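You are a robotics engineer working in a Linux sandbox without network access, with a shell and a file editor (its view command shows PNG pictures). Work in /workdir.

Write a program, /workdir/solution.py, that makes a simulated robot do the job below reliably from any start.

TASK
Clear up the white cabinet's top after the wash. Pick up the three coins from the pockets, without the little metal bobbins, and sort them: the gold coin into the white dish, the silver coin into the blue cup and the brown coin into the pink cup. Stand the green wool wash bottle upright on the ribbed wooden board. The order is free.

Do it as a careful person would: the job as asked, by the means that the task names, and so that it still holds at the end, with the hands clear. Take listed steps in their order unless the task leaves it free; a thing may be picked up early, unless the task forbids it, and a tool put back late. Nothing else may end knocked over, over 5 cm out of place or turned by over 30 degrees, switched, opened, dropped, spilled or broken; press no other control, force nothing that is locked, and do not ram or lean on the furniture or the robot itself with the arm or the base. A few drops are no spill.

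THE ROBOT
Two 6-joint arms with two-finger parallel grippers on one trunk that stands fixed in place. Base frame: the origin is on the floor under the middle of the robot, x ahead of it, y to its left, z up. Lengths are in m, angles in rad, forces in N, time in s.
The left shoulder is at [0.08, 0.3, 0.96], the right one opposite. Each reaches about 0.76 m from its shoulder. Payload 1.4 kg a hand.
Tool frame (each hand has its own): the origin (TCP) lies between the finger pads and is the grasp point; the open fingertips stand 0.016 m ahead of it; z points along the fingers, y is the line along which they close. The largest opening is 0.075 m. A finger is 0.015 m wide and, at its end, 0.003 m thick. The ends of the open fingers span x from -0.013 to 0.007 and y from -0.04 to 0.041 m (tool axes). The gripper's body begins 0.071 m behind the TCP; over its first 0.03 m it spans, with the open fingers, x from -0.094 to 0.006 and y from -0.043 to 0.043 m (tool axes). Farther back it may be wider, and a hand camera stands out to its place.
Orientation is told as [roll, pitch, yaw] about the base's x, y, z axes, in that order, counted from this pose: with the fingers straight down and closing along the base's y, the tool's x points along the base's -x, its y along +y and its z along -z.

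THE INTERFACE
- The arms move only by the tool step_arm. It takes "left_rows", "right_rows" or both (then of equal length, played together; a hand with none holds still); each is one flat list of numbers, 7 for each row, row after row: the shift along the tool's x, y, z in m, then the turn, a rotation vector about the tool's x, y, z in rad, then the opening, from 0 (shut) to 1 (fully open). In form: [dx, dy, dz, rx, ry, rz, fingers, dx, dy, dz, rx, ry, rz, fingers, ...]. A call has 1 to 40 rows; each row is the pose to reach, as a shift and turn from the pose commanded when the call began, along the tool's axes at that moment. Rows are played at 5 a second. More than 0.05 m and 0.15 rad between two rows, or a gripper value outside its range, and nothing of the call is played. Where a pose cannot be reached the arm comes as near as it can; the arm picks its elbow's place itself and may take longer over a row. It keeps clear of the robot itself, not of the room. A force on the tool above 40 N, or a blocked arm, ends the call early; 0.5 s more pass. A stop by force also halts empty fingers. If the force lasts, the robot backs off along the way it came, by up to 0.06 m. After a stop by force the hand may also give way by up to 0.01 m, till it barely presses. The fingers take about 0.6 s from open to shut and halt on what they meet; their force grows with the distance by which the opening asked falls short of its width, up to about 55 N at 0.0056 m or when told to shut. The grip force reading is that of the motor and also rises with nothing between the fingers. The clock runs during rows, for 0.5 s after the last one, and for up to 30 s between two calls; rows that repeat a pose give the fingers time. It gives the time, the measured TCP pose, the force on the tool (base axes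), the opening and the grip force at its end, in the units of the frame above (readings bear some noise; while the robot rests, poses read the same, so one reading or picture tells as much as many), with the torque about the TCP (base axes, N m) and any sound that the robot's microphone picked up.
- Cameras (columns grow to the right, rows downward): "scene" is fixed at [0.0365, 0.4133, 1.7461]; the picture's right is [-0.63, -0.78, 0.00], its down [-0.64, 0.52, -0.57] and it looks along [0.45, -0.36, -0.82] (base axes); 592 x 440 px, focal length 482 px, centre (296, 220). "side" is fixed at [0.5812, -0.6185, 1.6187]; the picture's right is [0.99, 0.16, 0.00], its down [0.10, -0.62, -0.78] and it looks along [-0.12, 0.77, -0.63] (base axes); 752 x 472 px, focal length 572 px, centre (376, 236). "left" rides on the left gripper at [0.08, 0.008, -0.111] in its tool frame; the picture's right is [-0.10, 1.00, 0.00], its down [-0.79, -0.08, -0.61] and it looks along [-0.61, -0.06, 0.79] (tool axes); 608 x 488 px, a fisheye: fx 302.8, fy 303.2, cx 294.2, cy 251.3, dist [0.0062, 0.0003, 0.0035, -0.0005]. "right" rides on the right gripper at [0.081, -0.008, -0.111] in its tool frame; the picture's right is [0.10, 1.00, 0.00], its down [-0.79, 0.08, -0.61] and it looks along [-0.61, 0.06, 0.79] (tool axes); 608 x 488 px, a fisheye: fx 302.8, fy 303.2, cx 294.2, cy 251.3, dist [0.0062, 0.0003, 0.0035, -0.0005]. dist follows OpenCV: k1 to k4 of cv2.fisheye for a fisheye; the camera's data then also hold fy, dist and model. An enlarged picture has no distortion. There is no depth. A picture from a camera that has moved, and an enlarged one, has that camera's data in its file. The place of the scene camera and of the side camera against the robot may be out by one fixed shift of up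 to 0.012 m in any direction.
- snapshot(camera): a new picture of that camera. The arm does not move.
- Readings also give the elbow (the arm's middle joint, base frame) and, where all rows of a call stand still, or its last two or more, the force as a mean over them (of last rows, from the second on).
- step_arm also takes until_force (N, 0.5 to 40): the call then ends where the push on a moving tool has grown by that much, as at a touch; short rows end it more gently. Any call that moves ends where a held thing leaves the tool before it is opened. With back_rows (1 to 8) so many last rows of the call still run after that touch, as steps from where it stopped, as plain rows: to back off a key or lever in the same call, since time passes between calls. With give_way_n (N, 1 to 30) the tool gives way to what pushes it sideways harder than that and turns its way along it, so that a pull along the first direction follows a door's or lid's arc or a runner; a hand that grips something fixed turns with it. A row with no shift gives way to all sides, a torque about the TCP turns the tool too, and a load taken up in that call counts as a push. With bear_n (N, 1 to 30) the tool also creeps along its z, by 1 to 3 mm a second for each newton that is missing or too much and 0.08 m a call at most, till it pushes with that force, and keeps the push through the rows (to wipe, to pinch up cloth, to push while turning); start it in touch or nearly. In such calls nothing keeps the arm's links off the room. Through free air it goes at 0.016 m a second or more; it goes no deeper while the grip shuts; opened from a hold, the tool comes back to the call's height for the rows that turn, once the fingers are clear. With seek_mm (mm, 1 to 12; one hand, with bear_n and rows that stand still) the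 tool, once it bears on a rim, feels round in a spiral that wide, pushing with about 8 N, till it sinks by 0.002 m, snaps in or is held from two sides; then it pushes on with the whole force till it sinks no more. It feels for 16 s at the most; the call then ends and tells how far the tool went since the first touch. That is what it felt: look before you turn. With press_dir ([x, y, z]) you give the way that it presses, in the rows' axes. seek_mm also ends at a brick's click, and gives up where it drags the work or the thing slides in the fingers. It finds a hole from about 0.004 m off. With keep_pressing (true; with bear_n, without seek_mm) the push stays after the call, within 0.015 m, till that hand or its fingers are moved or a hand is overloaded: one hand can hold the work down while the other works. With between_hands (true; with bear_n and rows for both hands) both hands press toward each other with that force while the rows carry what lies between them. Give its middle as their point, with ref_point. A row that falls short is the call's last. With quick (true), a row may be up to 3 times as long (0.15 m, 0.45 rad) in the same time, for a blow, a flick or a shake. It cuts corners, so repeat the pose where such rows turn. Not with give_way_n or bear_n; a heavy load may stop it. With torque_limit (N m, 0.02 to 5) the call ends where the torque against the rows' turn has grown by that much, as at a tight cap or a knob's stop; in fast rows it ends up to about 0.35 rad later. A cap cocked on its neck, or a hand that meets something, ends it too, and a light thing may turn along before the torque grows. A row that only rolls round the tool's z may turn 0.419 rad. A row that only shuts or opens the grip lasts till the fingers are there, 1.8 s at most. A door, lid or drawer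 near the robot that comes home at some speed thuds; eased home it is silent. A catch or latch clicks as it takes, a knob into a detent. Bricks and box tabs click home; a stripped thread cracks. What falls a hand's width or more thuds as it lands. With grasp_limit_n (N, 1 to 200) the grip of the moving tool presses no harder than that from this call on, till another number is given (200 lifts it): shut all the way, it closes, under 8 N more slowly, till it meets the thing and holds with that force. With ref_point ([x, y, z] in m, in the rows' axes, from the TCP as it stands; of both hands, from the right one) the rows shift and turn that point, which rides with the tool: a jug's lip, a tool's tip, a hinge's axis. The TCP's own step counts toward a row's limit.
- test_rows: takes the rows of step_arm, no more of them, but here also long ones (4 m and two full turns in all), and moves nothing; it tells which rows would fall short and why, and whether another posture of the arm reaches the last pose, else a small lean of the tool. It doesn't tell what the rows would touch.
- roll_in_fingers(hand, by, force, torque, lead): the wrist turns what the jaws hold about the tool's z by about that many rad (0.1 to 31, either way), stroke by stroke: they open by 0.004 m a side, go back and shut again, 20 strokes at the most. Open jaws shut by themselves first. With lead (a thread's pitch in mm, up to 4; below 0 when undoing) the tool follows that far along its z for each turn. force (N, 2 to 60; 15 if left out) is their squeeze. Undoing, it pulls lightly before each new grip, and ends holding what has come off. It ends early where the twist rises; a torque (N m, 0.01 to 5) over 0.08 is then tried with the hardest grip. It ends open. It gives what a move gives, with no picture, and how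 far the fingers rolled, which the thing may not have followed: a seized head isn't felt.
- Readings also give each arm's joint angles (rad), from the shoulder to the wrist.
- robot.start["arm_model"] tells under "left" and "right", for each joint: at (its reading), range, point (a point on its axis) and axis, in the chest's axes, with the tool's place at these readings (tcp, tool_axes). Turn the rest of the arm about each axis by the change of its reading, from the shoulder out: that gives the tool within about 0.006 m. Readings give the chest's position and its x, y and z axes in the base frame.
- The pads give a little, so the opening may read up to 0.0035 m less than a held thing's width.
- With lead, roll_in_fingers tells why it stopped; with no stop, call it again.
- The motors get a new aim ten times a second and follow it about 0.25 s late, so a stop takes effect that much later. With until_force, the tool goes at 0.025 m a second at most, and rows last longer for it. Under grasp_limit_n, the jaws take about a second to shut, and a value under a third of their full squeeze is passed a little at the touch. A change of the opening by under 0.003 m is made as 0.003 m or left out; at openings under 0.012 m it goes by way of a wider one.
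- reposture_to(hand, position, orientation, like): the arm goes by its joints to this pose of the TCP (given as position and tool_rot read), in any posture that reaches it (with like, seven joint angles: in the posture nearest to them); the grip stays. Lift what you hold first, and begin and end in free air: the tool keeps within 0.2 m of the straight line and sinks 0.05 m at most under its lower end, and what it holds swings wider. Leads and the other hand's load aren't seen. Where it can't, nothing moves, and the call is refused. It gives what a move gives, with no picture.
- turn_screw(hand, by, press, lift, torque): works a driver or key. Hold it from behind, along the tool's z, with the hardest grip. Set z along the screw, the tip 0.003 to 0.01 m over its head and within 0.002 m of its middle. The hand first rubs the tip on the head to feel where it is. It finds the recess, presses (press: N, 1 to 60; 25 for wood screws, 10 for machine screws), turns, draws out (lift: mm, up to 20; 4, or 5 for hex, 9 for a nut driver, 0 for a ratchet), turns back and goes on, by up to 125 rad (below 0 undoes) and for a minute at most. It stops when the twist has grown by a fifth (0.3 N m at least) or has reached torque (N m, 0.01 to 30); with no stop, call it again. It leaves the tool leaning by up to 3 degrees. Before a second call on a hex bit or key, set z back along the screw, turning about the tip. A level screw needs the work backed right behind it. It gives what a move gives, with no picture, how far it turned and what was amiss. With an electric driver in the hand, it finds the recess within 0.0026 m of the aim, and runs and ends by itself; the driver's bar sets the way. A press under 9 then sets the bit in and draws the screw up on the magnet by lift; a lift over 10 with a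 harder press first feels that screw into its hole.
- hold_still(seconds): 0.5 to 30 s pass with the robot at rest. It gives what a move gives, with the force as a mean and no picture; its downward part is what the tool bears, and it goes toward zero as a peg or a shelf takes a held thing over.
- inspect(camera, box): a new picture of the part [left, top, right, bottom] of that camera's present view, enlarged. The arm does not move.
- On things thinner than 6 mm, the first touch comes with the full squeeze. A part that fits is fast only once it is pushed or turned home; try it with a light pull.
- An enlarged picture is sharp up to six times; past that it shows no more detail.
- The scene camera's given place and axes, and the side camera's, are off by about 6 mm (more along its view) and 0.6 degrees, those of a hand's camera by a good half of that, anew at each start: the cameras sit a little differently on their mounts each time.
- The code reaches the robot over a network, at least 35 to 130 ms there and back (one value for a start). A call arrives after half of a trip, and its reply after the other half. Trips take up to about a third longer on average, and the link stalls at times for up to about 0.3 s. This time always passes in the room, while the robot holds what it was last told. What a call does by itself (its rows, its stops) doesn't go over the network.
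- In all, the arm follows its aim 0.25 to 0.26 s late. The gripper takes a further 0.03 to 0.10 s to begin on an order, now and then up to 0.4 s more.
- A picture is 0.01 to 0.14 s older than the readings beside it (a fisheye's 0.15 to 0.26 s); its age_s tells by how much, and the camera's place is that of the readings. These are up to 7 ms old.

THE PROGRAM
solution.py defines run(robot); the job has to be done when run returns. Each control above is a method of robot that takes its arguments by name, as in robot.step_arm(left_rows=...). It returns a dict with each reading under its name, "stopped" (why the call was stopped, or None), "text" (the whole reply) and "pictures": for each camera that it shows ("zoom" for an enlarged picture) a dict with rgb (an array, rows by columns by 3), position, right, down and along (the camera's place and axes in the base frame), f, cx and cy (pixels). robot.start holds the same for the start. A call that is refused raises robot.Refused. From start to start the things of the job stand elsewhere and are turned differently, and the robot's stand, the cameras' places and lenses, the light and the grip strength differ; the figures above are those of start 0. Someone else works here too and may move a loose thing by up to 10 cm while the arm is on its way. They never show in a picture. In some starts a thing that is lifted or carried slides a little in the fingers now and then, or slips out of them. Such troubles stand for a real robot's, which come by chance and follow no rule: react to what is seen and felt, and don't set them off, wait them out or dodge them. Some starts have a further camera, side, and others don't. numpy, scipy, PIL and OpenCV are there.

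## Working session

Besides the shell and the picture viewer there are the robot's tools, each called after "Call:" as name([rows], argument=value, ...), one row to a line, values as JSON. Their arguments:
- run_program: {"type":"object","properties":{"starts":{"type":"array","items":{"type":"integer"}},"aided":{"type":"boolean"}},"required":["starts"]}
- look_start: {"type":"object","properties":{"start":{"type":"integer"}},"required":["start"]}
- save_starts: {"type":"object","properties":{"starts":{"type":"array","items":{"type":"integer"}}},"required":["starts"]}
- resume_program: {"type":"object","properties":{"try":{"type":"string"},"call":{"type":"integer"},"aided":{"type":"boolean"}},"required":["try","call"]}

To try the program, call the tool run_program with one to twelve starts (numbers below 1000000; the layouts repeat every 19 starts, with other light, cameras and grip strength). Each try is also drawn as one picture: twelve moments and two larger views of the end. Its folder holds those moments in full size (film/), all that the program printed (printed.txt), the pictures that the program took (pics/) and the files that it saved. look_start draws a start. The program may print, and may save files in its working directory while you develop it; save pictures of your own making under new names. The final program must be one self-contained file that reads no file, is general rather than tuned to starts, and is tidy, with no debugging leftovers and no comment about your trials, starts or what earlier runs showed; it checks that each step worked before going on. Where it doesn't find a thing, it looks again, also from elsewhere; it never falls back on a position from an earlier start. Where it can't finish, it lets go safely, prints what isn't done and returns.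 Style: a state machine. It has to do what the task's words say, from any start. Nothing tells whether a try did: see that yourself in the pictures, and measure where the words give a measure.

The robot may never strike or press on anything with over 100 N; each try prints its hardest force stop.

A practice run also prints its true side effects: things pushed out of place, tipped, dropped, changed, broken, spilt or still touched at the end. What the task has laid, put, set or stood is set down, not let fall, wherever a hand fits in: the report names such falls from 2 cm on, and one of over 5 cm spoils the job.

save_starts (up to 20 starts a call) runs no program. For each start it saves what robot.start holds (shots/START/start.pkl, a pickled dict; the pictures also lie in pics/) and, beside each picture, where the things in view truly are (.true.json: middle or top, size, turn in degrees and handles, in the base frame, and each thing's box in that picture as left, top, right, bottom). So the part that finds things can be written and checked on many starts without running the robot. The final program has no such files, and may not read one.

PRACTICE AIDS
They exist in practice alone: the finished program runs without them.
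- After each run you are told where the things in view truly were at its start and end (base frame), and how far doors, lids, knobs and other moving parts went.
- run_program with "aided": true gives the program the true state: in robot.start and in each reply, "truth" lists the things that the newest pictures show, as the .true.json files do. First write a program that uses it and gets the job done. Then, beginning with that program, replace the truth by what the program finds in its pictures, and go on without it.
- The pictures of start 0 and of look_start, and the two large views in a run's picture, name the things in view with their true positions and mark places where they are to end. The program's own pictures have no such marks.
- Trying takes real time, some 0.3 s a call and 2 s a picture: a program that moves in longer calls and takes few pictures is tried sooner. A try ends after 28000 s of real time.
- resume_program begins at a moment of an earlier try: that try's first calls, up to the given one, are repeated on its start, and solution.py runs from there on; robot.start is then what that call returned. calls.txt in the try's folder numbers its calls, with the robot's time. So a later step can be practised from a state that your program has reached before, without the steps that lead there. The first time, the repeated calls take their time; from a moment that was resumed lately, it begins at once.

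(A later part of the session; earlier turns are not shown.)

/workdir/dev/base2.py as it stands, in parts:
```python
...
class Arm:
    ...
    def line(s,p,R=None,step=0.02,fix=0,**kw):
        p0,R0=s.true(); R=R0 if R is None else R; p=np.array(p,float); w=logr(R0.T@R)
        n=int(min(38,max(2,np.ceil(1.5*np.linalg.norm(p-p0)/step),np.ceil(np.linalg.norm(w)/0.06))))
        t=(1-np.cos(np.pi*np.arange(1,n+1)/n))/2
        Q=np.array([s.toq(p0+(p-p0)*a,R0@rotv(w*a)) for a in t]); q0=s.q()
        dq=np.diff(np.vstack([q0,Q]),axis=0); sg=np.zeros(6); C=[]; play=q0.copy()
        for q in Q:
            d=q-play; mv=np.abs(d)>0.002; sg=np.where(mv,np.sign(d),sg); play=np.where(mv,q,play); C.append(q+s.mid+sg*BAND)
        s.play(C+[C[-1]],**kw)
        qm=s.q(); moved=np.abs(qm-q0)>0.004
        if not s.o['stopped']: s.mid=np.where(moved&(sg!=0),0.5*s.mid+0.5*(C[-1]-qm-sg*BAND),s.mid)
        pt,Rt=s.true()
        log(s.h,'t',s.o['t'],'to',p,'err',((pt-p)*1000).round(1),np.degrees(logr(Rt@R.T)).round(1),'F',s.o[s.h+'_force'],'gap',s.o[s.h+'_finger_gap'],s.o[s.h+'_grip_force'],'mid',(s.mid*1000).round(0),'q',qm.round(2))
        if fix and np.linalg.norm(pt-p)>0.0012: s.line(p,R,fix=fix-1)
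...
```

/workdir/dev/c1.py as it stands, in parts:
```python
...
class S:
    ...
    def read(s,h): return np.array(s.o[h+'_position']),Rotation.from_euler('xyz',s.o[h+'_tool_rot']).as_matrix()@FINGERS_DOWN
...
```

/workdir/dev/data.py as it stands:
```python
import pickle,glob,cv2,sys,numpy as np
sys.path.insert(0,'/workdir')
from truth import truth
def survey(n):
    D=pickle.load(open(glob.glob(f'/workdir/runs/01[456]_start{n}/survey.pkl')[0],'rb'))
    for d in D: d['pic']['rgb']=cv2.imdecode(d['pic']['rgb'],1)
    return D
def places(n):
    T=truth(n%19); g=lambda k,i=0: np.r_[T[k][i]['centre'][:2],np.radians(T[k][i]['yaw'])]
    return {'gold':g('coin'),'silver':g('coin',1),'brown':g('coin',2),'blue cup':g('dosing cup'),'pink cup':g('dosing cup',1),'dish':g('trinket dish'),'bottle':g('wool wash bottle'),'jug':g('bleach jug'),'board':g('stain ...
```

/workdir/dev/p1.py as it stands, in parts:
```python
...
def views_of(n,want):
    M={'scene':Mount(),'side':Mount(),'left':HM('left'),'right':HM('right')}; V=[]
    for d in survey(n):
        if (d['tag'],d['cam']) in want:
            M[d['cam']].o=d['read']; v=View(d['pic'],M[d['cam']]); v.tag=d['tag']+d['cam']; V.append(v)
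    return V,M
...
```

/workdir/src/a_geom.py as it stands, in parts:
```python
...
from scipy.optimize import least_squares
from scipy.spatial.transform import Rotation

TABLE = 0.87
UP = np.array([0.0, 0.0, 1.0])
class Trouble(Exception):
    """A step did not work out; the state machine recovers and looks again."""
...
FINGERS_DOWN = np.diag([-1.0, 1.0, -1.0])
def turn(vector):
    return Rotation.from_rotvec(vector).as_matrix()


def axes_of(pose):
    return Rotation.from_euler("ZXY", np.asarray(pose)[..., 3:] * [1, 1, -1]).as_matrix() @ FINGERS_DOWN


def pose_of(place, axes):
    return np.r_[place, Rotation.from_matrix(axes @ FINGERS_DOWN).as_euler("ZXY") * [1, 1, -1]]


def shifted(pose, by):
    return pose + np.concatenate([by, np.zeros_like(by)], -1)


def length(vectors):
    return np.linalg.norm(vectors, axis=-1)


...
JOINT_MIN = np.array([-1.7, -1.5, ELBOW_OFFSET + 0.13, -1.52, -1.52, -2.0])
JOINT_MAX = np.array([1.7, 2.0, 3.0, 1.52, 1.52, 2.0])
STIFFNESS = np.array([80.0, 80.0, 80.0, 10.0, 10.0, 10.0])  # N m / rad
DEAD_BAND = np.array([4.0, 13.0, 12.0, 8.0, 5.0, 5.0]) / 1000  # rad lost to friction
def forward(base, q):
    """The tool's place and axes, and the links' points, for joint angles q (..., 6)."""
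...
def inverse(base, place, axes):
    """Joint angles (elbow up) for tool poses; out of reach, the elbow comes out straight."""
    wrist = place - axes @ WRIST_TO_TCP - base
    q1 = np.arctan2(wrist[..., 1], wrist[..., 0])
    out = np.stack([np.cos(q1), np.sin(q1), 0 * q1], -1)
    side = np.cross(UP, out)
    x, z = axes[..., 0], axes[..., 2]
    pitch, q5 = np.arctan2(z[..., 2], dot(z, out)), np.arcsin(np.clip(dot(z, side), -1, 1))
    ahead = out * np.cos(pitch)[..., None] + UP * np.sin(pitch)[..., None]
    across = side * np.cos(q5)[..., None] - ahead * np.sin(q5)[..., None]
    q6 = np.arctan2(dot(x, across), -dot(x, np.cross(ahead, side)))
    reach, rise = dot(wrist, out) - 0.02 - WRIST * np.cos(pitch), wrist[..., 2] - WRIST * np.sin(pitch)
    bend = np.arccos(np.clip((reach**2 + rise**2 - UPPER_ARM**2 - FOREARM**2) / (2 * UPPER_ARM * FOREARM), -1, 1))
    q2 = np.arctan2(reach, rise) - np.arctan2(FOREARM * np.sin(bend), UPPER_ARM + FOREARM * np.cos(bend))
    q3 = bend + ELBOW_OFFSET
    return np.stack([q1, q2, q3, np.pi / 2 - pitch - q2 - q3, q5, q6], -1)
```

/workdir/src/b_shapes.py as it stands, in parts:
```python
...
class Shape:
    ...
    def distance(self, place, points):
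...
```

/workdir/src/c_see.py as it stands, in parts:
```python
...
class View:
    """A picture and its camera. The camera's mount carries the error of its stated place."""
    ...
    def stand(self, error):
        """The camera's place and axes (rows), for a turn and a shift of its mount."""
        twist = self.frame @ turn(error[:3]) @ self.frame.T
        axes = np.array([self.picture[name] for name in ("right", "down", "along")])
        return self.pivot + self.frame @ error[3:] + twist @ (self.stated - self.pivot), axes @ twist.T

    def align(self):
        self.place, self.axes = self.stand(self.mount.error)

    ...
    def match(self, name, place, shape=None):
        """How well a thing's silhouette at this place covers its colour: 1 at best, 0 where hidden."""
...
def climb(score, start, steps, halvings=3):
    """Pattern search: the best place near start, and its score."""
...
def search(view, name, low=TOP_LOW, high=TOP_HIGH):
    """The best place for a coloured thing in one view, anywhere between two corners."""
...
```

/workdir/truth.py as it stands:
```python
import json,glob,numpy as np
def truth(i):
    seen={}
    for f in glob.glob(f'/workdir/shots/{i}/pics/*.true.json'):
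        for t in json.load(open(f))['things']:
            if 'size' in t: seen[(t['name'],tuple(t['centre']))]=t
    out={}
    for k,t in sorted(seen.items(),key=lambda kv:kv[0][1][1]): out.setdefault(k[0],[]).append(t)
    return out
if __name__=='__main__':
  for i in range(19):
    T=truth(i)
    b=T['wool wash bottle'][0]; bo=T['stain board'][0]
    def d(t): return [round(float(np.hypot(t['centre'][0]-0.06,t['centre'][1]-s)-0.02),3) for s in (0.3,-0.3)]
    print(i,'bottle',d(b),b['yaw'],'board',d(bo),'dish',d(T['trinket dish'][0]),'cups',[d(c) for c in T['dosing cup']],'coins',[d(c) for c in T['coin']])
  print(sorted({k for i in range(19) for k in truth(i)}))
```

```bash
cd /workdir && cat > dev/p2.py <<'EOF'
exec(open('dev/p1.py').read().split("if __name__")[0])
def truefit(v,T):
    v.mount.error=np.zeros(6); v.align()
    for it in range(4):
        S=[]
        for name in('blue cup','pink cup','board','bottle','jug'):
            t=np.r_[T[name][:2],TABLE,T[name][2]]
            if it==0:
                p,s=search(v,name,t[:2]-0.1,t[:2]+0.1)
                if p is None: continue
            else: p,s=climb(lambda q:v.match(name,q),t,[0.004,0.004,0,0],4)
            h=UP*SHAPES[name].height/2
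            if s>(0.3 if it==0 else 0.6): S.append((v.axes@(p[:3]+h-v.place)/length(p[:3]+h-v.place),t[:3]+h,SURENESS.get(name,0.001)))
        def mis(e):
            pl,ax=v.stand(e); return np.concatenate([e/[.1,.1,.1,.005,.005,.005]]+[(ax@(t-pl)-b*length(t-pl))/sg for b,t,sg in S])
        r=least_squares(mis,v.mount.error,loss='soft_l1',x_scale=0.01); v.mount.error=r.x; v.align()
    return r.x,len(S),r.cost
if __name__=='__main__':
  for n in range(57,76):
    V,M=views_of(n,[('A','left'),('A','right'),('B','left'),('B','right')]); T=places(n); out=''
    for v in sorted(V,key=lambda v:v.tag[1:]):
        e,k,c=truefit(v,T); out+=' | %s %s %s'%(v.tag[:2],np.degrees(e[:3]).round(1),(e[3:]*1000).round().astype(int))
    print(n,out)
EOF
python dev/p2.py
```

```text
57  | Al [ 0.3 -3.1  3. ] [0 1 1] | Bl [ 1.7 -2.8  1.9] [-1  1  4] | Ar [-0.3 -0.9 -3.1] [ 1 -1 -1] | Br [-0.5 -0.5 -3.3] [ 0 -1 -1]
58  | Al [-1.6  6.1  3. ] [1 3 2] | Bl [-3.   4.7  5.3] [ 2 11  8] | Ar [ 1.7 -1.   0.7] [-5  2  1] | Br [ 1.3 -1.2  0.9] [-6  4  0]
59  | Al [ 0.1  5.7 -2.3] [1 1 3] | Bl [-2.2  4.8 -0.6] [0 3 7] | Ar [0.5 3.  0.7] [-1  0  2] | Br [1.5 3.1 0.4] [-2  1  4]
60  | Al [ 0.  3. -0.] [-1  1  9] | Bl [-1.   3.1  1.2] [-2  5 10] | Ar [1.4 2.8 1.4] [ 0 -1  0] | Br [2.7 2.5 0.4] [-1  0  0]
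61  | Al [ 0.2 -1.8 -0.6] [-2  0  0] | Bl [ 0.9 -1.7 -0.6] [0 1 3] | Ar [ 0.3 -4.4 -0.8] [ 1 -2 -4] | Br [-2.1 -3.9  0.9] [ 1 -1 -5]
62  | Al [-1.4  3.1  1.8] [ 0  1 11] | Bl [-2.4  2.1  3.1] [ 1  4 16] | Ar [ 1.6 -2.3 -1.4] [-1  0  0] | Br [ 0.7 -2.4 -1.1] [-1  2 -2]
63  | Al [-0.3  3.7 -1.4] [0 0 1] | Bl [-1.4  2.9  0. ] [2 2 5] | Ar [0.5 2.7 0.1] [ 3  0 -2] | Br [ 1.7  2.8 -0.8] [2 1 0]
64  | Al [-0.2  5.   0.8] [3 2 1] | Bl [-1.7  5.   1.8] [2 6 7] | Ar [ 1.9  1.5 -1.8] [-1 -2 -1] | Br [ 2.1  0.9 -2.4] [ 0 -2 -1]
65  | Al [-1.2 -3.3 -1.1] [ 0  1 -3] | Bl [ 1.2 -3.4 -2.2] [-1  3 -5] | Ar [-0.4  6.4 -1.1] [3 1 2] | Br [ 2.8  6.7 -3.2] [2 2 3]
66  | Al [ 0.8 -3.6  0.9] [0 0 2] | Bl [ 2.4 -2.6  0.2] [-1  1 -3] | Ar [ 1.   2.3 -1.2] [ 2 -3  0] | Br [ 2.   2.  -1.9] [ 2 -2 -1]
67  | Al [-1.5  1.4  3. ] [2 1 1] | Bl [-1.6  0.7  3.3] [1 4 2] | Ar [ 0.2 -1.5 -0.7] [-2  3  1] | Br [-0.7 -1.  -0.5] [-1  2  0]
68  | Al [0.4 1.1 0.6] [ 0 -2  1] | Bl [0.4 2.1 0.8] [0 1 3] | Ar [2.4 0.6 1.8] [-3  2  2] | Br [ 2.5 -0.1  1.4] [-4  2  3]
69  | Al [ 0.6 -4.3 -0.6] [-2  4  0] | Bl [ 2.6 -4.3 -1.5] [0 1 0] | Ar [-1.  -6.5  3.9] [-3  2  3] | Br [-3.1 -5.3  6.3] [-3  7 -1]
70  | Al [-0.1  3.7  0.4] [ 1 11 -1] | Bl [-1.9  3.1  1.2] [0 7 2] | Ar [ 0.1  4.9 -0.9] [-1  1  2] | Br [ 2.   4.9 -2.2] [0 1 6]
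71  | Al [0.8 1.4 1. ] [0 1 0] | Bl [0.7 1.6 1.6] [0 1 3] | Ar [ 0.2 -0.6 -6.6] [ 0 -2 -1] | Br [ 0.3  0.5 -6.2] [-2  1 -1]
72  | Al [-0.1 -0.2 -0.6] [ 3  3 -1] | Bl [ 0.3  0.3 -0.1] [3 5 0] | Ar [-0.9  0.8  5.1] [-1  2  0] | Br [-0.7  1.8  4.7] [-2  2  1]
73  | Al [-2.8  5.1  0.8] [-1  3 -1] | Bl [-4.   4.3  2.4] [-2  3  5] | Ar [-0.6  2.5 -4. ] [0 0 0] | Br [ 0.4  3.4 -4.2] [ 0 -1 -1]
74  | Al [-3.3  4.2  3.4] [5 3 2] | Bl [-4.5  2.4  4.9] [ 3  5 12] | Ar [1.  0.3 1.5] [ 0  2 -5] | Br [1.3 0.  0.9] [-1  4 -2]
75  | Al [ 0.9 -1.1 -2.4] [-1 -1  1] | Bl [ 1.7 -0.6 -2.7] [0 1 3] | Ar [ 2.1  3.4 -2.7] [ 0 -2  0] | Br [ 3.1  3.1 -3.6] [-1  0  3]
```

```bash
cd /workdir && cat dev/a1.py dev/a2.py dev/e1.py; python dev/a1.py 2>&1 | tail -40
```

```text
exec(open('dev/base.py').read())
from scipy.optimize import least_squares
log=pickle.load(open('runs/003_start0/e1.pkl','rb'))
br=[0.44,0.125,0.8835];si=[0.44,0.045,0.8835];go=[0.46,-0.035,0.8835];cap=[0.743,0.216,1.151];dish=[0.633,-0.052,0.894];pk=[0.64,0.184,0.932];bl=[0.668,0.099,0.932]
obs={0:[(br,324,191),(go,201,283),(pk,466,329)],3:[(br,303,63),(si,213,117),(go,168,171),(dish,265,241),(cap,513,402),(pk,454,212)],
4:[(go,136,47),(dish,241,123),(cap,501,297),(pk,438,90),(bl,370,121)],8:[(br,360,106),(si,251,163),(go,200,213),(cap,549,421),(dish,297,265),(pk,497,244)],9:[(br,373,157),(si,252,210),(go,199,254),(cap,544,447),(pk,502,277)]}
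for i,ob in obs.items():
    c=log[i]['hand']; o=log[i]['o']; p=np.array(o['left_position']); R=rpy(o['left_tool_rot'])
    P=np.array([x[0] for x in ob]); uv=np.array([x[1:] for x in ob])
    def res(x):
        Q=rotv(x[:3]); d=dict(c); d['position']=p+Q@(c['position']-p)+x[3:]
        for k in('right','down','along'): d[k]=Q@c[k]
        return (proj(d,P)-uv).ravel()
    r=least_squares(res,np.zeros(6))
    print(i,'before',res(np.zeros(6)).round(0),'rot tool',np.degrees(R.T@r.x[:3]).round(1),'shift tool',(R.T@r.x[3:]*1000).round(1),'rms',r.fun.std().round(1))
    print('   cam in tool',(R.T@(c['position']-p)).round(4),(R.T@c['along']).round(4),(R.T@c['right']).round(4))
exec(open('dev/base.py').read())
log=pickle.load(open('runs/003_start0/e1.pkl','rb'))
def truepose(e):
    o=e['o']; p=np.array(o['left_position']); R=rpy(o['left_tool_rot'])
    return p+R@np.array([-4,-1,-4])/1000, R@rotv(np.radians([-0.5,-2.9,3.2]))
def plane(e,cam,y,axis='y'):
    p,R=truepose(e); c=e[cam]; s=3000
    xs=np.arange(-0.15,0.11,1/s); zs=np.arange(-0.27,0.04,1/s)
    X,Z=np.meshgrid(xs,zs); P=np.c_[X.ravel(),np.full(X.size,y),Z.ravel()]
    uv=proj(c,P@R.T+p).reshape(*X.shape,2).astype(np.float32)
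    im=cv2.remap(cv2.cvtColor(c['rgb'],cv2.COLOR_RGB2BGR),uv[...,0],uv[...,1],cv2.INTER_CUBIC); im=(255*(im/255.)**0.5).astype(np.uint8)
    for x in np.arange(-0.14,0.11,0.02):
        u=int((x+0.15)*s); cv2.line(im,(u,0),(u,2000),(0,255,0) if abs(x)<1e-6 else (200,120,0),1); cv2.putText(im,'%d'%round(x*1000),(u,12),0,0.45,(0,0,255),1)
    for z in np.arange(-0.26,0.04,0.02):
        v=int((z+0.27)*s); cv2.line(im,(0,v),(2000,v),(0,255,0) if abs(z)<1e-6 else (200,120,0),1); cv2.putText(im,'%d'%round(z*1000),(0,v),0,0.45,(0,0,255),1)
    d=R.T@(p-c['position']); print((d/np.linalg.norm(d)).round(2))
    return im
cv2.imwrite('m0.png',np.hstack([plane(log[6],'side',-0.012),plane(log[7],'side',0.012)]))
def run(robot):
    L=Arm(robot,'left'); S=robot.start['pictures']; log=[]
    def shot(tag,side=True):
        o=robot.snapshot(camera='left'); e=dict(tag=tag,o={k:v for k,v in L.o.items() if k!='pictures'},hand=o['pictures']['left'],truth=o['truth'])
        p,R=L.meas()
        if side:
            e['side']=zoom(robot,'side',S['side'],p-R[:,2]*0.07,0.14)
            e['scene']=zoom(robot,'scene',S['scene'],p-R[:,2]*0.07,0.14)
        log.append(e); return e
    L.go([0.30,0.3,1.0])
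    for tilt,roll,p,g in [(0,0,[0.42,0.08,0.98],0.32),(0,0.8,[0.42,0.08,0.98],0.32),(0,-0.9,[0.42,0.08,0.98],0.32),(0.5,0,[0.46,0.06,1.0],1),(0.8,0,[0.5,0.05,1.08],0.32),(1.2,0,[0.56,0.05,1.08],0.32),(1.2,-1.57,[0.56,0.05,1.08],0.32),(1.2,1.57,[0.56,0.05,1.08],0.32),(0.5,0,[0.44,0.045,0.94],0.5),(0.5,0,[0.44,0.045,0.91],0.5)]:
        hd=np.arctan2(p[1]-0.3,p[0]-0.06)
        L.go(p,tool(hd,tilt,roll),g,hold=2)
        e=shot((tilt,roll))
    e['z']=zoom(robot,'left',e['hand'],[0.44,0.045,0.883],0.03)
    pickle.dump(log,open('e1.pkl','wb'))
0 before [ 1. 11. -6.  6. -8. 16.] rot tool [ 0.3 -3.1  3.3] shift tool [-2.5  2.4 -0. ] rms 0.0
   cam in tool [ 0.0804  0.0085 -0.1117] [-0.6082 -0.06    0.7915] [-9.920e-02  9.951e-01 -8.000e-04]
3 before [ 10.  13.   5.   8.   2.   7.  -4.  12. -10.  21.  -3.  22.] rot tool [-0.3 -2.8  3.2] shift tool [-4.3  1.  -4.6] rms 0.6
   cam in tool [ 0.0804  0.0087 -0.112 ] [-0.6085 -0.06    0.7913] [-9.91e-02  9.95e-01 -7.00e-04]
4 before [ 6.  4. -1. 11. -9. 23.  1. 20. -3. 18.] rot tool [-0.7 -2.9  3.1] shift tool [-3.3 -5.2 -4.2] rms 0.6
   cam in tool [ 0.0799  0.0081 -0.1115] [-0.6086 -0.0604  0.7912] [-9.870e-02  9.951e-01  1.000e-04]
8 before [  4.  17.   1.  11.  -3.  10. -17.  23.  -4.  17.  -5.  24.] rot tool [-0.6 -3.   3.5] shift tool [-4.7 -1.4 -3.7] rms 1.8
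   cam in tool [ 0.0805  0.0085 -0.112 ] [-0.6083 -0.0616  0.7914] [-0.0993  0.9951  0.001 ]
9 before [  1.  16.  -0.  11.  -4.   7. -12.  22.  -4.  24.] rot tool [-1.  -2.8  3. ] shift tool [-4.  -1.4 -3.7] rms 0.9
   cam in tool [ 0.0804  0.0088 -0.1116] [-0.6085 -0.0614  0.791 ] [-9.99e-02  9.95e-01  5.00e-04]
```

```bash
cd /workdir && cat > src/d_arm.py <<'EOF'
# ---------------------------------------------------------------------------------------- arms

OPEN = 0.075
FINGER = np.array([  # balls (x, y beyond the pad, z, radius) that fill a finger
    [0.005, 0.0015, 0.014, 0.002], [-0.004, 0.0015, 0.014, 0.002], [0.003, 0.004, 0.003, 0.004],
    [0.002, 0.006, -0.01, 0.006], [0.0, 0.009, -0.024, 0.009], [-0.003, 0.012, -0.04, 0.011],
    [-0.006, 0.016, -0.06, 0.015], [-0.018, 0.003, -0.004, 0.003], [-0.032, 0.004, -0.02, 0.004],
    [-0.046, 0.005, -0.034, 0.006], [-0.08, 0.008, -0.06, 0.012]])
PALM = np.array([[x, y, -0.086, 0.02] for x in (-0.076, -0.044, -0.012) for y in (-0.028, 0.0, 0.028)]
                + [[-0.044, 0.0, z, 0.037] for z in (-0.115, -0.145, -0.175, -0.2)]
                + [[0.015, 0.0, -0.135, 0.012], [0.04, 0.0, -0.13, 0.012], [0.063, 0.0, -0.126, 0.012],
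                   [0.087, 0.0, -0.121, 0.028]])
LINK_RADIUS = 0.045


def hand_balls(gap):
    finger = FINGER + [0, gap / 2, 0, 0]
    return np.vstack([finger, finger * [1, -1, 1, 1], PALM])


def pose_distance(a, b):
    return length((a - b) * [1, 1, 1, 0.15, 0.15, 0.15])


class Arm(Mount):
    """One arm with its hand camera. Poses are true ones: the mount's error is allowed for."""

    spread = np.r_[[0.05] * 3, [0.004] * 3]

    def __init__(self, robot, name):
        super().__init__()
        self.robot, self.name = robot, name
        self.side = 1 if name == "left" else -1
        self.base = np.array([0.06, 0.3 * self.side, 0.96])
        self.reply = robot.start
        self.aim = self.reading()
        self.opening = OPEN
        self.camera_shift = np.zeros(3)
        self.drag = np.zeros(6)  # the way that each joint last moved
        self.bias = np.zeros(6)  # what each joint is found to lack beyond its dead band

    def reading(self):
        axes = Rotation.from_euler("xyz", self.reply[self.name + "_tool_rot"]).as_matrix() @ FINGERS_DOWN
        return np.array(self.reply[self.name + "_position"]), axes

    def frame_of(self, picture):
        place, axes = self.reading()
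        return place, axes, picture["position"] + axes @ self.camera_shift

    @property
    def pose(self):
        place, axes = self.reading()
        return pose_of(place + axes @ self.error[3:], axes @ turn(self.error[:3]))

    @property
    def gap(self):
        return self.reply[self.name + "_finger_gap"]

    def joints(self, poses):
        axes = axes_of(poses) @ turn(-self.error[:3])
        return inverse(self.base, poses[..., :3] - axes @ self.error[3:], axes)

    def braced(self, q, load):
        """Joint aims that keep the soft joints at q under a weight at the grasp point."""
        rise = forward(self.base, q[..., None, :] + 1e-4 * np.eye(6))[0] - forward(self.base, q)[0][..., None, :]
        return q + np.asarray(load)[..., None] * rise[..., 2] / 1e-4 / STIFFNESS

    def slack(self, poses, load=0.0):
        """How far the joints keep from their limits at these poses; below zero is out of reach."""
        q = self.joints(poses)
        aims = np.stack([q, self.braced(q, load) if load else q])
        return np.minimum(aims - JOINT_MIN, JOINT_MAX - aims).min((0, -1))

    def balls(self, poses, gap):
        """Centres and radii of balls that fill the arm at these poses."""
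        hand, links = hand_balls(gap), forward(self.base, self.joints(poses))[2]
        centres = poses[..., None, :3] + hand[:, :3] @ np.swapaxes(axes_of(poses), -1, -2)
        return np.concatenate([centres, links], -2), np.r_[hand[:, 3], [LINK_RADIUS] * links.shape[-2]]

    def settle(self):
        """Makes the commanded pose the present one."""
        self.aim = self.reading()
        orientation = Rotation.from_matrix(self.aim[1] @ FINGERS_DOWN).as_euler("xyz")
        self.reply = self.robot.reposture_to(hand=self.name, position=self.aim[0].tolist(), orientation=orientation.tolist())

    def send(self, rows, **options):
        rows = np.c_[rows, np.full(len(rows), self.opening / OPEN)]
        self.reply = self.robot.step_arm(**{self.name + "_rows": rows.ravel().tolist()}, **options)
        if self.reply["stopped"] or "out of reach" in self.reply["text"]:
            self.aim, self.drag = self.reading(), np.zeros(6)
            raise Trouble(f"the {self.name} arm stopped: {self.reply['stopped'] or 'out of reach'}")

    def set_fingers(self, opening, **options):
        self.opening = opening
        self.send(np.zeros((3, 6)), **options)

    def follow(self, poses, loads=0.0):
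        """Plays poses as rows, leading each joint by its friction and by the load."""
        start = last = inverse(self.base, *self.reading())
        wanted = self.joints(poses)
        aims = [inverse(self.base, *self.aim)]
        for q, braced in zip(wanted, self.braced(wanted, loads)):
            moving = abs(q - last) > 0.002
            self.drag, last = np.where(moving, np.sign(q - last), self.drag), np.where(moving, q, last)
            aim = np.clip(braced + self.bias + self.drag * DEAD_BAND, JOINT_MIN - 0.01, JOINT_MAX + 0.01)
            places, axes, _ = forward(self.base, np.array([aims[-1], aim]))
            size = max(length(places[1] - places[0]) / 0.047, Rotation.from_matrix(axes[0].T @ axes[1]).magnitude() / 0.14)
            aims += list(np.linspace(aims[-1], aim, int(size) + 2)[1:])
        aims = np.array(aims[1:] + aims[-1:])
        for first in range(0, len(aims), 40):
            places, axes, _ = forward(self.base, aims[first:first + 40])
            (place, frame), self.aim = self.aim, (places[-1], axes[-1])
            self.send(np.c_[(places - place) @ frame, Rotation.from_matrix(frame.T @ axes).as_rotvec()])
        reached = inverse(self.base, *self.reading())
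        if not np.any(loads):
            self.bias += np.where(abs(reached - start) > 0.004, np.clip(wanted[-1] - reached, -0.02, 0.02) / 2, 0)

    def move(self, *goals, step=0.035):
        """Goes through the goals in straight lines, easing in and out of each."""
        path = [self.pose, *goals]
        self.follow(np.vstack([eased(a, b, step) for a, b in zip(path, path[1:])]))


def eased(a, b, step):
    count = int(1.57 * max(length(b[:3] - a[:3]) / step, length(b[3:] - a[3:]) / (3.6 * step))) + 2
    return a + (b - a) * (1 - np.cos(np.pi * np.arange(1, count + 1) / count))[:, None] / 2


def route(start, goal, allowed, spread):
    """Waypoints from start to goal along which allowed(poses) holds, or None (a lazy road map)."""
    random = np.random.default_rng(0)
    vias = start + (goal - start) * random.random((1500, 1)) + random.normal(size=(1500, 6)) * spread * random.random((1500, 1))
    nodes = np.vstack([start, goal, vias[allowed(vias)][:120]])
    cost = pose_distance(nodes[:, None], nodes) + 0.04
    passed = set()
    for _ in range(800):
        toward = dijkstra(cost, indices=1, return_predecessors=True)[1]
        if toward[0] < 0:
            break
        chain = [0]
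        while chain[-1] != 1:
            chain.append(toward[chain[-1]])
        for a, b in set(zip(chain, chain[1:])) - passed:
            if allowed(np.linspace(nodes[a], nodes[b], int(cost[a, b] / 0.01))).all():
                passed.add((a, b))
            else:
                cost[a, b] = cost[b, a] = 0
        if passed.issuperset(zip(chain, chain[1:])):
            return list(nodes[chain[1:]])
    return None

EOF
sed -i 's/^from scipy.spatial.transform/from scipy.sparse.csgraph import dijkstra\nfrom scipy.spatial.transform/' src/a_geom.py
cat > dev/c2.py <<'EOF'
import pickle
_log=open('log.txt','w')
def log(*a): print(*a,file=_log,flush=True)
np.set_printoptions(suppress=True,precision=3,linewidth=200)
def run(robot):
    T={}
    names={'bleach jug':'jug','wool wash bottle':'bottle','stain board':'board','trinket dish':'dish'}
    cups=sorted([t for t in robot.start['truth'] if t['name']=='dosing cup'],key=lambda t:t['centre'][1])
    for t in robot.start['truth']:
        n=names.get(t['name']) or ({0:'blue cup',1:'pink cup'}[cups.index(t)] if t in cups else None)
        if n: T[n]=np.r_[t['centre'][:2],TABLE,np.radians(t['yaw'])]
    arms=[Arm(robot,'left'),Arm(robot,'right')]; data=[]
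    for A in arms:
        A.move(shifted(A.pose,UP*0.09)); A.settle(); A.move(np.array([0.24,0.33*A.side,1.05,0,0,0.4]))
    rng=np.random.default_rng(1)
    for A,B in(arms,arms[::-1]):
        oc,orad=B.balls(B.pose,OPEN)
        def allowed(P):
            c,r=A.balls(P,OPEN); d=c[...,2]-TABLE-0.02
            for n,p in T.items(): d=np.minimum(d,SHAPES[n].distance(p,c))
            o=(length(c[:,::3,None]-oc[::2])-r[::3,None]-orad[::2]).min((1,2))
            return ((d-r).min(-1)>0.035)&(A.slack(P)>0.05)&(o>0.05)&(P[:,0]>0.23)
        P=rng.uniform([0.26,-0.2,0.96,-1.2,-0.8,0.2],[0.56,0.3,1.22,1.2,0.8,1.1],(8000,6)); P=P[allowed(P)]
        good=[]
        pts=np.array([T[n][:3]+UP*0.02 for n in('blue cup','pink cup','board','dish','bottle')])
        for p in P:
            R=axes_of(p); d=(pts-p[:3])@R-[0.08,0,-0.111]; dn=d@[-0.79,0,-0.61]; al=d@[-0.61,0,0.79]
            if (np.arctan2(dn,al)<-0.1).sum()>=4 and (np.arctan2(dn,al)>-0.7).all() and (abs(np.arctan2(d[:,1],al))<0.8).all(): good.append(p)
        good=np.array(good); Q=A.joints(good); sel=[0]
        for k in range(13): sel.append(np.argmax(length((Q[:,None]-Q[sel])*[1,1,.7,1,1.5,1.5]).min(1)))
        log(len(good))
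        for p in good[sel]:
            r=route(A.pose,p,allowed,np.array([.1,.1,.1,.4,.3,.3]))
            if r is None: log('no route'); continue
            try: A.move(*r)
            except Trouble as e: log(e); A.settle(); continue
            log(A.name,len(r),p,'err',(A.pose-p)[:3]*1000,A.joints(A.pose),A.bias*1000,A.reply['t'])
            c=robot.snapshot(camera=A.name)['pictures'][A.name]
            data.append(dict(cam=A.name,tag='K',pic=dict(c,rgb=cv2.imencode('.png',c['rgb'])[1]),read={k:v for k,v in A.reply.items() if k not in('pictures','truth')},drag=A.drag))
        r=route(A.pose,np.array([0.24,0.33*A.side,1.05,0,0,0.4]),allowed,np.array([.1,.1,.1,.4,.3,.3]))
        A.move(*r)
    pickle.dump(data,open('survey.pkl','wb'))
EOF
cat src/[a-d]_*.py dev/c2.py > solution.py
```

```text
(no output)
```

Call:
run_program(starts=[58,69], aided=true)

```text
start 58: the program crashed; ended at 17 s after 10 calls; force stops 0; side effects: none; picture: runs/017_start58/film.png
truly, at the start (base frame, m): coin middle [0.46, -0.115, 0.883], turned -90.0 degrees; trinket dish middle [0.504, -0.23, 0.882], turned 19.0 degrees; coin middle [0.44, -0.035, 0.883], turned -90.0 degrees; dosing cup middle [0.512, 0.019, 0.901], turned 74.0 degrees; coin middle [0.44, 0.045, 0.883], turned -90.0 degrees; dosing cup middle [0.454, 0.103, 0.901], turned 91.0 degrees; wool wash bottle middle [0.805, 0.112, 0.993], turned -175.0 degrees; stain board middle [0.455, 0.299, 0.879], turned -173.0 degrees; steel bobbin middle [0.46, -0.115, 0.876], turned -90.0 degrees; bobbin middle [0.44, 0.045, 0.876], turned -90.0 degrees; steel bobbin middle [0.44, -0.035, 0.876], turned -90.0 degrees; washer cancel button middle [0.33, 0.614, 0.75], slid to -0.0 (shut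 0.0, open 0.004); bleach jug middle [0.62, 0.369, 1.053], turned -90.0 degrees; washer start button middle [0.33, 0.662, 0.75], slid to -0.0 (shut 0.0, open 0.004); butane regulator middle [0.587, 0.295, 0.609], turned to 0.0 degrees (shut 90.0, open 0.0); floor cleaner bottle middle [0.452, -0.053, 0.58], turned -93.0 degrees
truly, at the end (base frame, m): coin middle [0.46, -0.115, 0.883], turned -90.0 degrees; trinket dish middle [0.504, -0.23, 0.882], turned 19.0 degrees; coin middle [0.44, -0.035, 0.883], turned -90.0 degrees; dosing cup middle [0.512, 0.019, 0.901], turned 74.0 degrees; coin middle [0.44, 0.045, 0.883], turned -90.0 degrees; dosing cup middle [0.454, 0.103, 0.901], turned 91.0 degrees; wool wash bottle middle [0.805, 0.112, 0.993], turned -175.0 degrees; stain board middle [0.455, 0.299, 0.879], turned -173.0 degrees; steel bobbin middle [0.44, -0.035, 0.876], turned -90.0 degrees; bobbin middle [0.44, 0.045, 0.876], turned -90.0 degrees; steel bobbin middle [0.46, -0.115, 0.876], turned -90.0 degrees
truly, parts that move: washer cancel button slides from 0 (shut) to 4 (open) mm: -0 at the start, -0 to -0 on the way, -0 at the end; washer start button slides from 0 (shut) to 4 (open) mm: -0 at the start, -0 to -0 on the way, -0 at the end; butane regulator turns from 90 (shut) to 0 (open) degrees: 0 at the start, 0 to 0 on the way, 0 at the end
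Traceback (most recent call last):
  File "solution.py", line 522, in run
    A.move(*r)
    ~~~~~~^^^^
TypeError: <run_path>.Arm.move() argument after * must be an iterable, not NoneType

start 69: the program ran to its end; ended at 133 s after 64 calls; force stops 0; side effects: none; picture: runs/017_start69/film.png
truly, at the start (base frame, m): coin middle [0.532, -0.15, 0.883], turned -90.0 degrees; trinket dish middle [0.761, -0.171, 0.882], turned -135.0 degrees; coin middle [0.512, -0.07, 0.883], turned -90.0 degrees; dosing cup middle [0.592, -0.142, 0.901], turned -85.0 degrees; coin middle [0.512, 0.01, 0.883], turned -90.0 degrees; dosing cup middle [0.576, 0.048, 0.901], turned 81.0 degrees; wool wash bottle middle [0.718, 0.151, 0.993], turned -19.0 degrees; stain board middle [0.476, 0.204, 0.879], turned -93.0 degrees; steel bobbin middle [0.532, -0.15, 0.876], turned -90.0 degrees; steel bobbin middle [0.512, -0.07, 0.876], turned -90.0 degrees; bobbin middle [0.512, 0.01, 0.876], turned -90.0 degrees; bleach jug middle [0.62, 0.419, 1.053], turned -90.0 degrees; washer cancel button middle [0.33, 0.664, 0.75], slid to -0.0 (shut 0.0, open 0.004); butane regulator middle [0.587, 0.345, 0.609], turned to 0.0 degrees (shut 90.0, open 0.0); washer start button middle [0.33, 0.712, 0.75], slid to -0.0 (shut 0.0, open 0.004)
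truly, at the end (base frame, m): coin middle [0.532, -0.15, 0.883], turned -90.0 degrees; trinket dish middle [0.761, -0.171, 0.882], turned -135.0 degrees; coin middle [0.512, -0.07, 0.883], turned -90.0 degrees; dosing cup middle [0.592, -0.142, 0.901], turned -85.0 degrees; coin middle [0.512, 0.01, 0.883], turned -90.0 degrees; dosing cup middle [0.576, 0.048, 0.901], turned 81.0 degrees; wool wash bottle middle [0.718, 0.151, 0.993], turned -19.0 degrees; stain board middle [0.476, 0.204, 0.879], turned -93.0 degrees; steel bobbin middle [0.532, -0.15, 0.876], turned -90.0 degrees; bleach jug middle [0.62, 0.419, 1.053], turned -90.0 degrees; steel bobbin middle [0.512, -0.07, 0.876], turned -90.0 degrees; bleach jug cap middle [0.62, 0.42, 1.227], turned -90.0 degrees
truly, parts that move: washer cancel button slides from 0 (shut) to 4 (open) mm: -0 at the start, -0 to -0 on the way, -0 at the end; butane regulator turns from 90 (shut) to 0 (open) degrees: 0 at the start, 0 to 0 on the way, 0 at the end; washer start button slides from 0 (shut) to 4 (open) mm: -0 at the start, -0 to -0 on the way, -0 at the end
```

```bash
cd /workdir; cat runs/017_start58/log.txt
```

```text
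129
left 1 [ 0.359  0.194  1.039 -0.112 -0.586  0.563] err [ 0.88  -1.014 -5.531] [-0.039 -0.203  1.965  0.776 -0.534 -0.275] [ 1.43  -1.689 -4.954  1.709  0.205  1.756] 13.3
left 1 [ 0.29  -0.062  1.046  0.371 -0.177  0.914] err [0.024 0.359 2.255] [-1.252  0.492  1.062  1.474  0.916 -1.654] [ 0.322 -0.657 -0.903 -0.636  3.066 -0.403] 16.9
no route
no route
no route
no route
no route
no route
no route
no route
no route
no route
no route
no route
```

```bash
cd /workdir && cat runs/017_start69/log.txt | cut -c1-170; sed -i 's/01\[456\]_start/0*_start/; s/glob.glob(\(.*\))\[0\]/sorted(glob.glob(\1))[k]/; s/def survey(n):/def survey(n,k=0):/' dev/data.py && cat > dev/p3.py <<'EOF'
exec(open('dev/p2.py').read().split("if __name__")[0])
n=int(sys.argv[1]); T=places(n); out=[]
for d in survey(n,-1):
    m=HM(d['cam']); m.o=d['read']; v=View(d['pic'],m); e,k,c=truefit(v,T)
    q=inverse(np.array([0.06,0.3 if d['cam']=='left' else -0.3,0.96]),v.pivot,v.frame)
    print(d['cam'],q,'rot',np.degrees(e[:3]).round(1),'shift',(e[3:]*1000).round().astype(int),k,round(c,1)); out.append((d['cam'],q,e,k,c,d['drag'],d['read']))
pickle.dump(out,open(f'/tmp/err{n}.pkl','wb'))
EOF
python dev/p3.py 69
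```

```text
395
left 1 [ 0.359  0.194  1.039 -0.112 -0.586  0.563] err [ 2.28  -0.114 -3.131] [-0.039 -0.198  1.949  0.786 -0.528 -0.27 ] [ 1.947 -0.865 -5.501 -0.331 -1.811 -2.208] 13.7
left 1 [ 0.29  -0.062  1.046  0.371 -0.177  0.914] err [ 0.524 -0.141  0.155] [-1.251  0.488  1.079  1.458  0.917 -1.657] [ 0.664  2.585 -9.953  5.585  0.448 -2.731] 17.2
left 1 [ 0.26   0.298  1.034 -1.119  0.512  0.917] err [0.563 0.288 0.926] [ 0.591 -0.707  2.262  1.26  -0.972  1.769] [ 2.824 -3.509 -3.917  4.418 -1.498  7.269] 22.6
left 1 [ 0.268  0.229  1.114 -0.547  0.8    1.023] err [ 1.231 -1.715  0.231] [-0.951 -0.89   2.243  0.74   0.736  0.528] [-0.242 -7.218 -1.864  5.189  6.513 -2.731] 25.6
left 1 [ 0.395  0.262  0.979 -0.825  0.757  1.022] err [-1.165  1.051 -3.021] [-0.046 -0.52   2.7   -0.183 -0.344  0.985] [ 0.777 -7.705 -3.271  2.182  1.333 -1.271] 28.6
left 1 [ 0.275  0.13   0.97   0.079 -0.449  0.972] err [-0.615  0.702  3.702] [-0.892 -0.731  2.633  0.304  0.573 -0.919] [-0.129  2.271 -4.004  0.895  3.119 -2.254] 33.5
left 1 [ 0.407  0.207  1.1   -0.935 -0.598  0.918] err [ 0.787  1.115 -1.676] [ 0.108  0.279  1.251  1.417 -1.028  0.627] [-0.843 -3.266  1.107 -5.281  1.076 -5.159] 37.2
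left 1 [ 0.345  0.11   1.094 -0.135  0.115  0.538] err [ 1.007 -0.952  0.344] [-0.709  0.116  1.272  1.333  0.369 -0.466] [-1.025 -3.634  1.683 -2.926  1.434 -4.141] 41.5
left 1 [ 0.29   0.042  0.969  0.878 -0.76   0.477] err [-0.556 -0.144 -3.72 ] [-1.067 -0.226  2.304  0.509  0.705 -1.929] [-0.95  -6.005 -2.813  2.026  3.193 -2.746] 46.1
left 1 [ 0.28   0.144  1.173  0.64  -0.791  0.365] err [ 0.906 -0.082 -0.066] [-0.476 -0.504  1.677  1.116  0.03  -1.261] [-1.343 -7.165 -2.494  2.513  2.635 -0.716] 49.4
left 2 [ 0.332  0.238  1.179 -0.727  0.463  0.728] err [-4.093  1.097  2.292] [-0.353 -0.372  1.492  1.175  0.069  0.58 ] [ 0.173  1.068 -4.724  1.405  0.721  1.689] 55.9
left 1 [0.325 0.049 0.985 0.032 0.466 1.099] err [ 0.154 -0.917 -0.559] [-1.147  0.185  1.878  0.726  1.124 -0.663] [ 0.881 -2.789 -1.575 -1.101 -0.575  1.936] 59.6
left 1 [ 0.471  0.116  0.981 -0.093 -0.41   1.043] err [ 1.678 -0.26   1.663] [-0.4    0.008  2.198 -0.161  0.071 -0.502] [ 0.578 -3.645 -0.387  2.454 -0.905  1.526] 63.2
left 1 [ 0.267  0.277  1.078 -0.562 -0.     1.051] err [-2.705 -1.082  3.838] [ 0.387 -0.828  2.176  0.973 -0.781  0.6  ] [ 1.244  6.355 -0.869  3.527 -2.538  5.046] 67.0
273
right 1 [ 0.322 -0.037  1.103  0.923 -0.698  0.493] err [ 0.593  4.232 -0.692] [ 1.099  0.15   1.359  1.131 -0.692 -0.191] [-0.39  -0.059 -1.369  1.195  0.749 -1.584] 75.
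right 1 [ 0.51  -0.199  0.973  0.974  0.67   0.963] err [-0.19  -0.659 -0.025] [-0.08   0.694  1.172  1.067  1.087 -0.573] [-0.689 -1.007  2.766 -4.912  4.773  2.774] 80.
right 1 [ 0.307  0.078  0.992 -0.317  0.011  0.907] err [ 0.273 -0.686  0.479] [ 1.222  0.653  1.024  1.41  -0.903  1.516] [ 0.345  1.841 -0.399 -2.031  3.219  5.809] 85.
right 1 [ 0.263 -0.073  1.053  0.754  0.466  1.079] err [-1.918 -1.16  -0.509] [ 0.605 -0.652  2.381  0.307  0.347  0.355] [ 0.482  6.779 -3.281 -4.327  3.272  2.802] 89.
right 1 [ 0.321 -0.185  0.981  0.965 -0.755  0.913] err [ 0.821 -0.353  1.493] [ 0.578 -0.784  2.725  0.091 -0.091 -0.822] [ 2.748  6.525 -1.16  -4.671  1.878  1.47 ] 93.
right 1 [ 0.402 -0.137  1.179  0.258  0.328  0.627] err [ 2.087  1.289 -2.441] [0.321 0.244 0.822 1.416 0.225 0.247] [ 1.607  1.152  1.419 -4.932  2.975  0.783] 98.3
right 1 [0.295 0.039 0.991 0.093 0.07  1.053] err [-2.217 -0.874 -7.468] [ 1.233  0.105  1.942  0.429 -0.88   0.845] [-0.036 -1.19  -8.074  1.293  0.948  1.831] 102.0
right 1 [ 0.55  -0.114  0.976  0.844 -0.267  1.093] err [ 1.552 -0.035  2.292] [ 0.281  0.298  1.872 -0.107  0.38  -0.49 ] [ 0.76  -1.769 -4.333  0.631  0.532 -1.377] 106
right 1 [ 0.369  0.124  0.97   0.288 -0.247  0.648] err [-0.881  0.358  8.777] [ 1.083  0.941  0.522  1.304 -0.6    0.593] [  0.008   8.231 -14.333   7.997  -0.736   2.24
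right 1 [ 0.283 -0.186  1.076  0.977 -0.04   0.994] err [ 0.267 -0.384  5.393] [ 0.138 -0.638  2.101  0.854  0.649 -0.565] [-0.689  9.092 -5.854  4.516  2.46  -0.97 ] 114
right 1 [ 0.502 -0.003  0.983  0.409  0.059  0.904] err [-0.013  0.24  -3.665] [ 0.616  0.407  1.555  0.292 -0.122  0.173] [-0.275  4.246 -2.568  0.303  0.273 -0.021] 118
right 1 [ 0.45  -0.174  1.129  0.933 -0.193  0.526] err [ 2.473  0.038 -2.623] [ 0.311  0.375  0.809  1.431  0.153 -0.626] [-0.216 -5.142  6.935 -4.506  2.685 -2.008] 121
right 2 [0.274 0.    1.205 0.039 0.753 0.731] err [-1.543 -1.148 -0.039] [ 0.94  -0.219  1.448  0.924 -0.201  1.086] [ 1.125  0.901 -0.461  0.282 -2.147  0.341] 126.6
right 1 [ 0.302 -0.184  1.202  0.468  0.764  0.793] err [ 2.124 -0.271 -1.843] [-0.068 -0.201  1.378  1.347  0.888  0.11 ] [-0.166 -2.394 -0.017  1.112  2.559 -3.619] 129Traceback (most recent call last):
  File "/workdir/dev/p3.py", line 1, in <module>
    exec(open('dev/p2.py').read().split("if __name__")[0])
    ~~~~^^^^^^^^^^^^^^^^^^^^^^^^^^^^^^^^^^^^^^^^^^^^^^^^^^
  File "<string>", line 1
    exec(open('dev/p1.py').read().split("
                                        ^
SyntaxError: unterminated string literal (detected at line 1)
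```

```bash
cd /workdir && sed -i 's/exec(open(.dev\/p2.py.).read().split("if __name__")\[0\])/exec(open("dev\/p2.py").read().split("\\nif __name__")[0])/' dev/p3.py && python dev/p3.py 69
```

```text
left [-0.04 -0.2   1.95  0.79 -0.53 -0.27] rot [ 1.3 -2.1  0.2] shift [-6  2 -3] 4 1.9
left [-1.25  0.49  1.08  1.46  0.92 -1.66] rot [ 4.1  0.8 -3.6] shift [  2  -1 -14] 3 3.1
left [ 0.59 -0.71  2.26  1.26 -0.97  1.77] rot [-1.4  0.8  0.2] shift [ 1  2 -1] 4 1.4
left [-0.95 -0.89  2.24  0.74  0.74  0.53] rot [-2.4 -1.2 -3.2] shift [ 6 10 -2] 4 3.6
left [-0.05 -0.52  2.7  -0.18 -0.34  0.99] rot [-2.3 -3.7 -2.6] shift [-1  0 -1] 2 0.4
left [-0.89 -0.73  2.63  0.3   0.57 -0.92] rot [-0. -0. -0.] shift [0 0 0] 0 0.0
left [ 0.11  0.28  1.25  1.42 -1.03  0.63] rot [-0.9 -0.4  1.8] shift [-1  1  0] 3 0.2
left [-0.71  0.12  1.27  1.33  0.37 -0.47] rot [ 3.5 -3.2 -2.1] shift [-4  0  1] 5 5.4
left [-1.07 -0.23  2.3   0.51  0.7  -1.93] rot [ 5.3  1.6 -1.4] shift [ 0  3 -6] 3 1.4
left [-0.48 -0.5   1.68  1.12  0.03 -1.26] rot [ 5.3 -0.7 -0.1] shift [ -1   1 -10] 3 2.2
left [-0.35 -0.37  1.49  1.17  0.07  0.58] rot [-1.7 -4.  -1.6] shift [0 1 0] 4 1.0
left [-1.15  0.18  1.88  0.73  1.12 -0.66] rot [ 1.2 -2.7 -3. ] shift [  3  -4 -10] 4 2.8
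left [-0.4   0.01  2.2  -0.16  0.07 -0.5 ] rot [-0. -0.  0.] shift [0 0 0] 1 1.8
left [ 0.39 -0.83  2.18  0.97 -0.78  0.6 ] rot [-1.  -2.   1.4] shift [-2  8  0] 5 4.1
right [ 1.1   0.15  1.36  1.13 -0.69 -0.19] rot [-2.5 -4.3  6.9] shift [-8  1 -3] 4 2.8
right [-0.08  0.69  1.17  1.07  1.09 -0.57] rot [ 0.1 -2.6  0.9] shift [-1  3  2] 4 2.1
right [ 1.22  0.65  1.02  1.41 -0.9   1.52] rot [-2.9  0.8  7.3] shift [ 3  4 -9] 3 2.5
right [ 0.6  -0.65  2.38  0.31  0.35  0.36] rot [-3.8 -4.3  0.6] shift [ 1  3 -7] 2 1.7
right [ 0.58 -0.78  2.72  0.09 -0.09 -0.82] rot [ 0.4 -5.4 -1.4] shift [-1  0  0] 1 0.4
right [0.32 0.24 0.82 1.42 0.22 0.25] rot [-1.9 -5.7  3.5] shift [-3  9 -1] 4 3.4
right [ 1.23  0.1   1.94  0.43 -0.88  0.84] rot [-2.  -2.9  7.6] shift [ 0 15 -5] 4 4.0
right [ 0.28  0.3   1.87 -0.11  0.38 -0.49] rot [-0.3 -7.2  4.6] shift [-3  5 -1] 2 1.7
right [ 1.08  0.94  0.52  1.3  -0.6   0.59] rot [-2.7 -3.3  6.8] shift [-1 15 -4] 3 3.3
right [ 0.14 -0.64  2.1   0.85  0.65 -0.57] rot [ 0.7 -5.   1.2] shift [-6  1  0] 4 2.6
right [ 0.62  0.41  1.55  0.29 -0.12  0.17] rot [-0.8 -4.2  5.2] shift [-12  11  -5] 4 4.7
right [ 0.31  0.37  0.81  1.43  0.15 -0.63] rot [ 1.5 -6.1  3.7] shift [-6  5  5] 3 2.5
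right [ 0.94 -0.22  1.45  0.92 -0.2   1.09] rot [-3.4 -2.2  4.9] shift [ 2 21 -3] 4 4.8
right [-0.07 -0.2   1.38  1.35  0.89  0.11] rot [-1.4 -3.8  0.6] shift [-1  3 -3] 4 1.8
```

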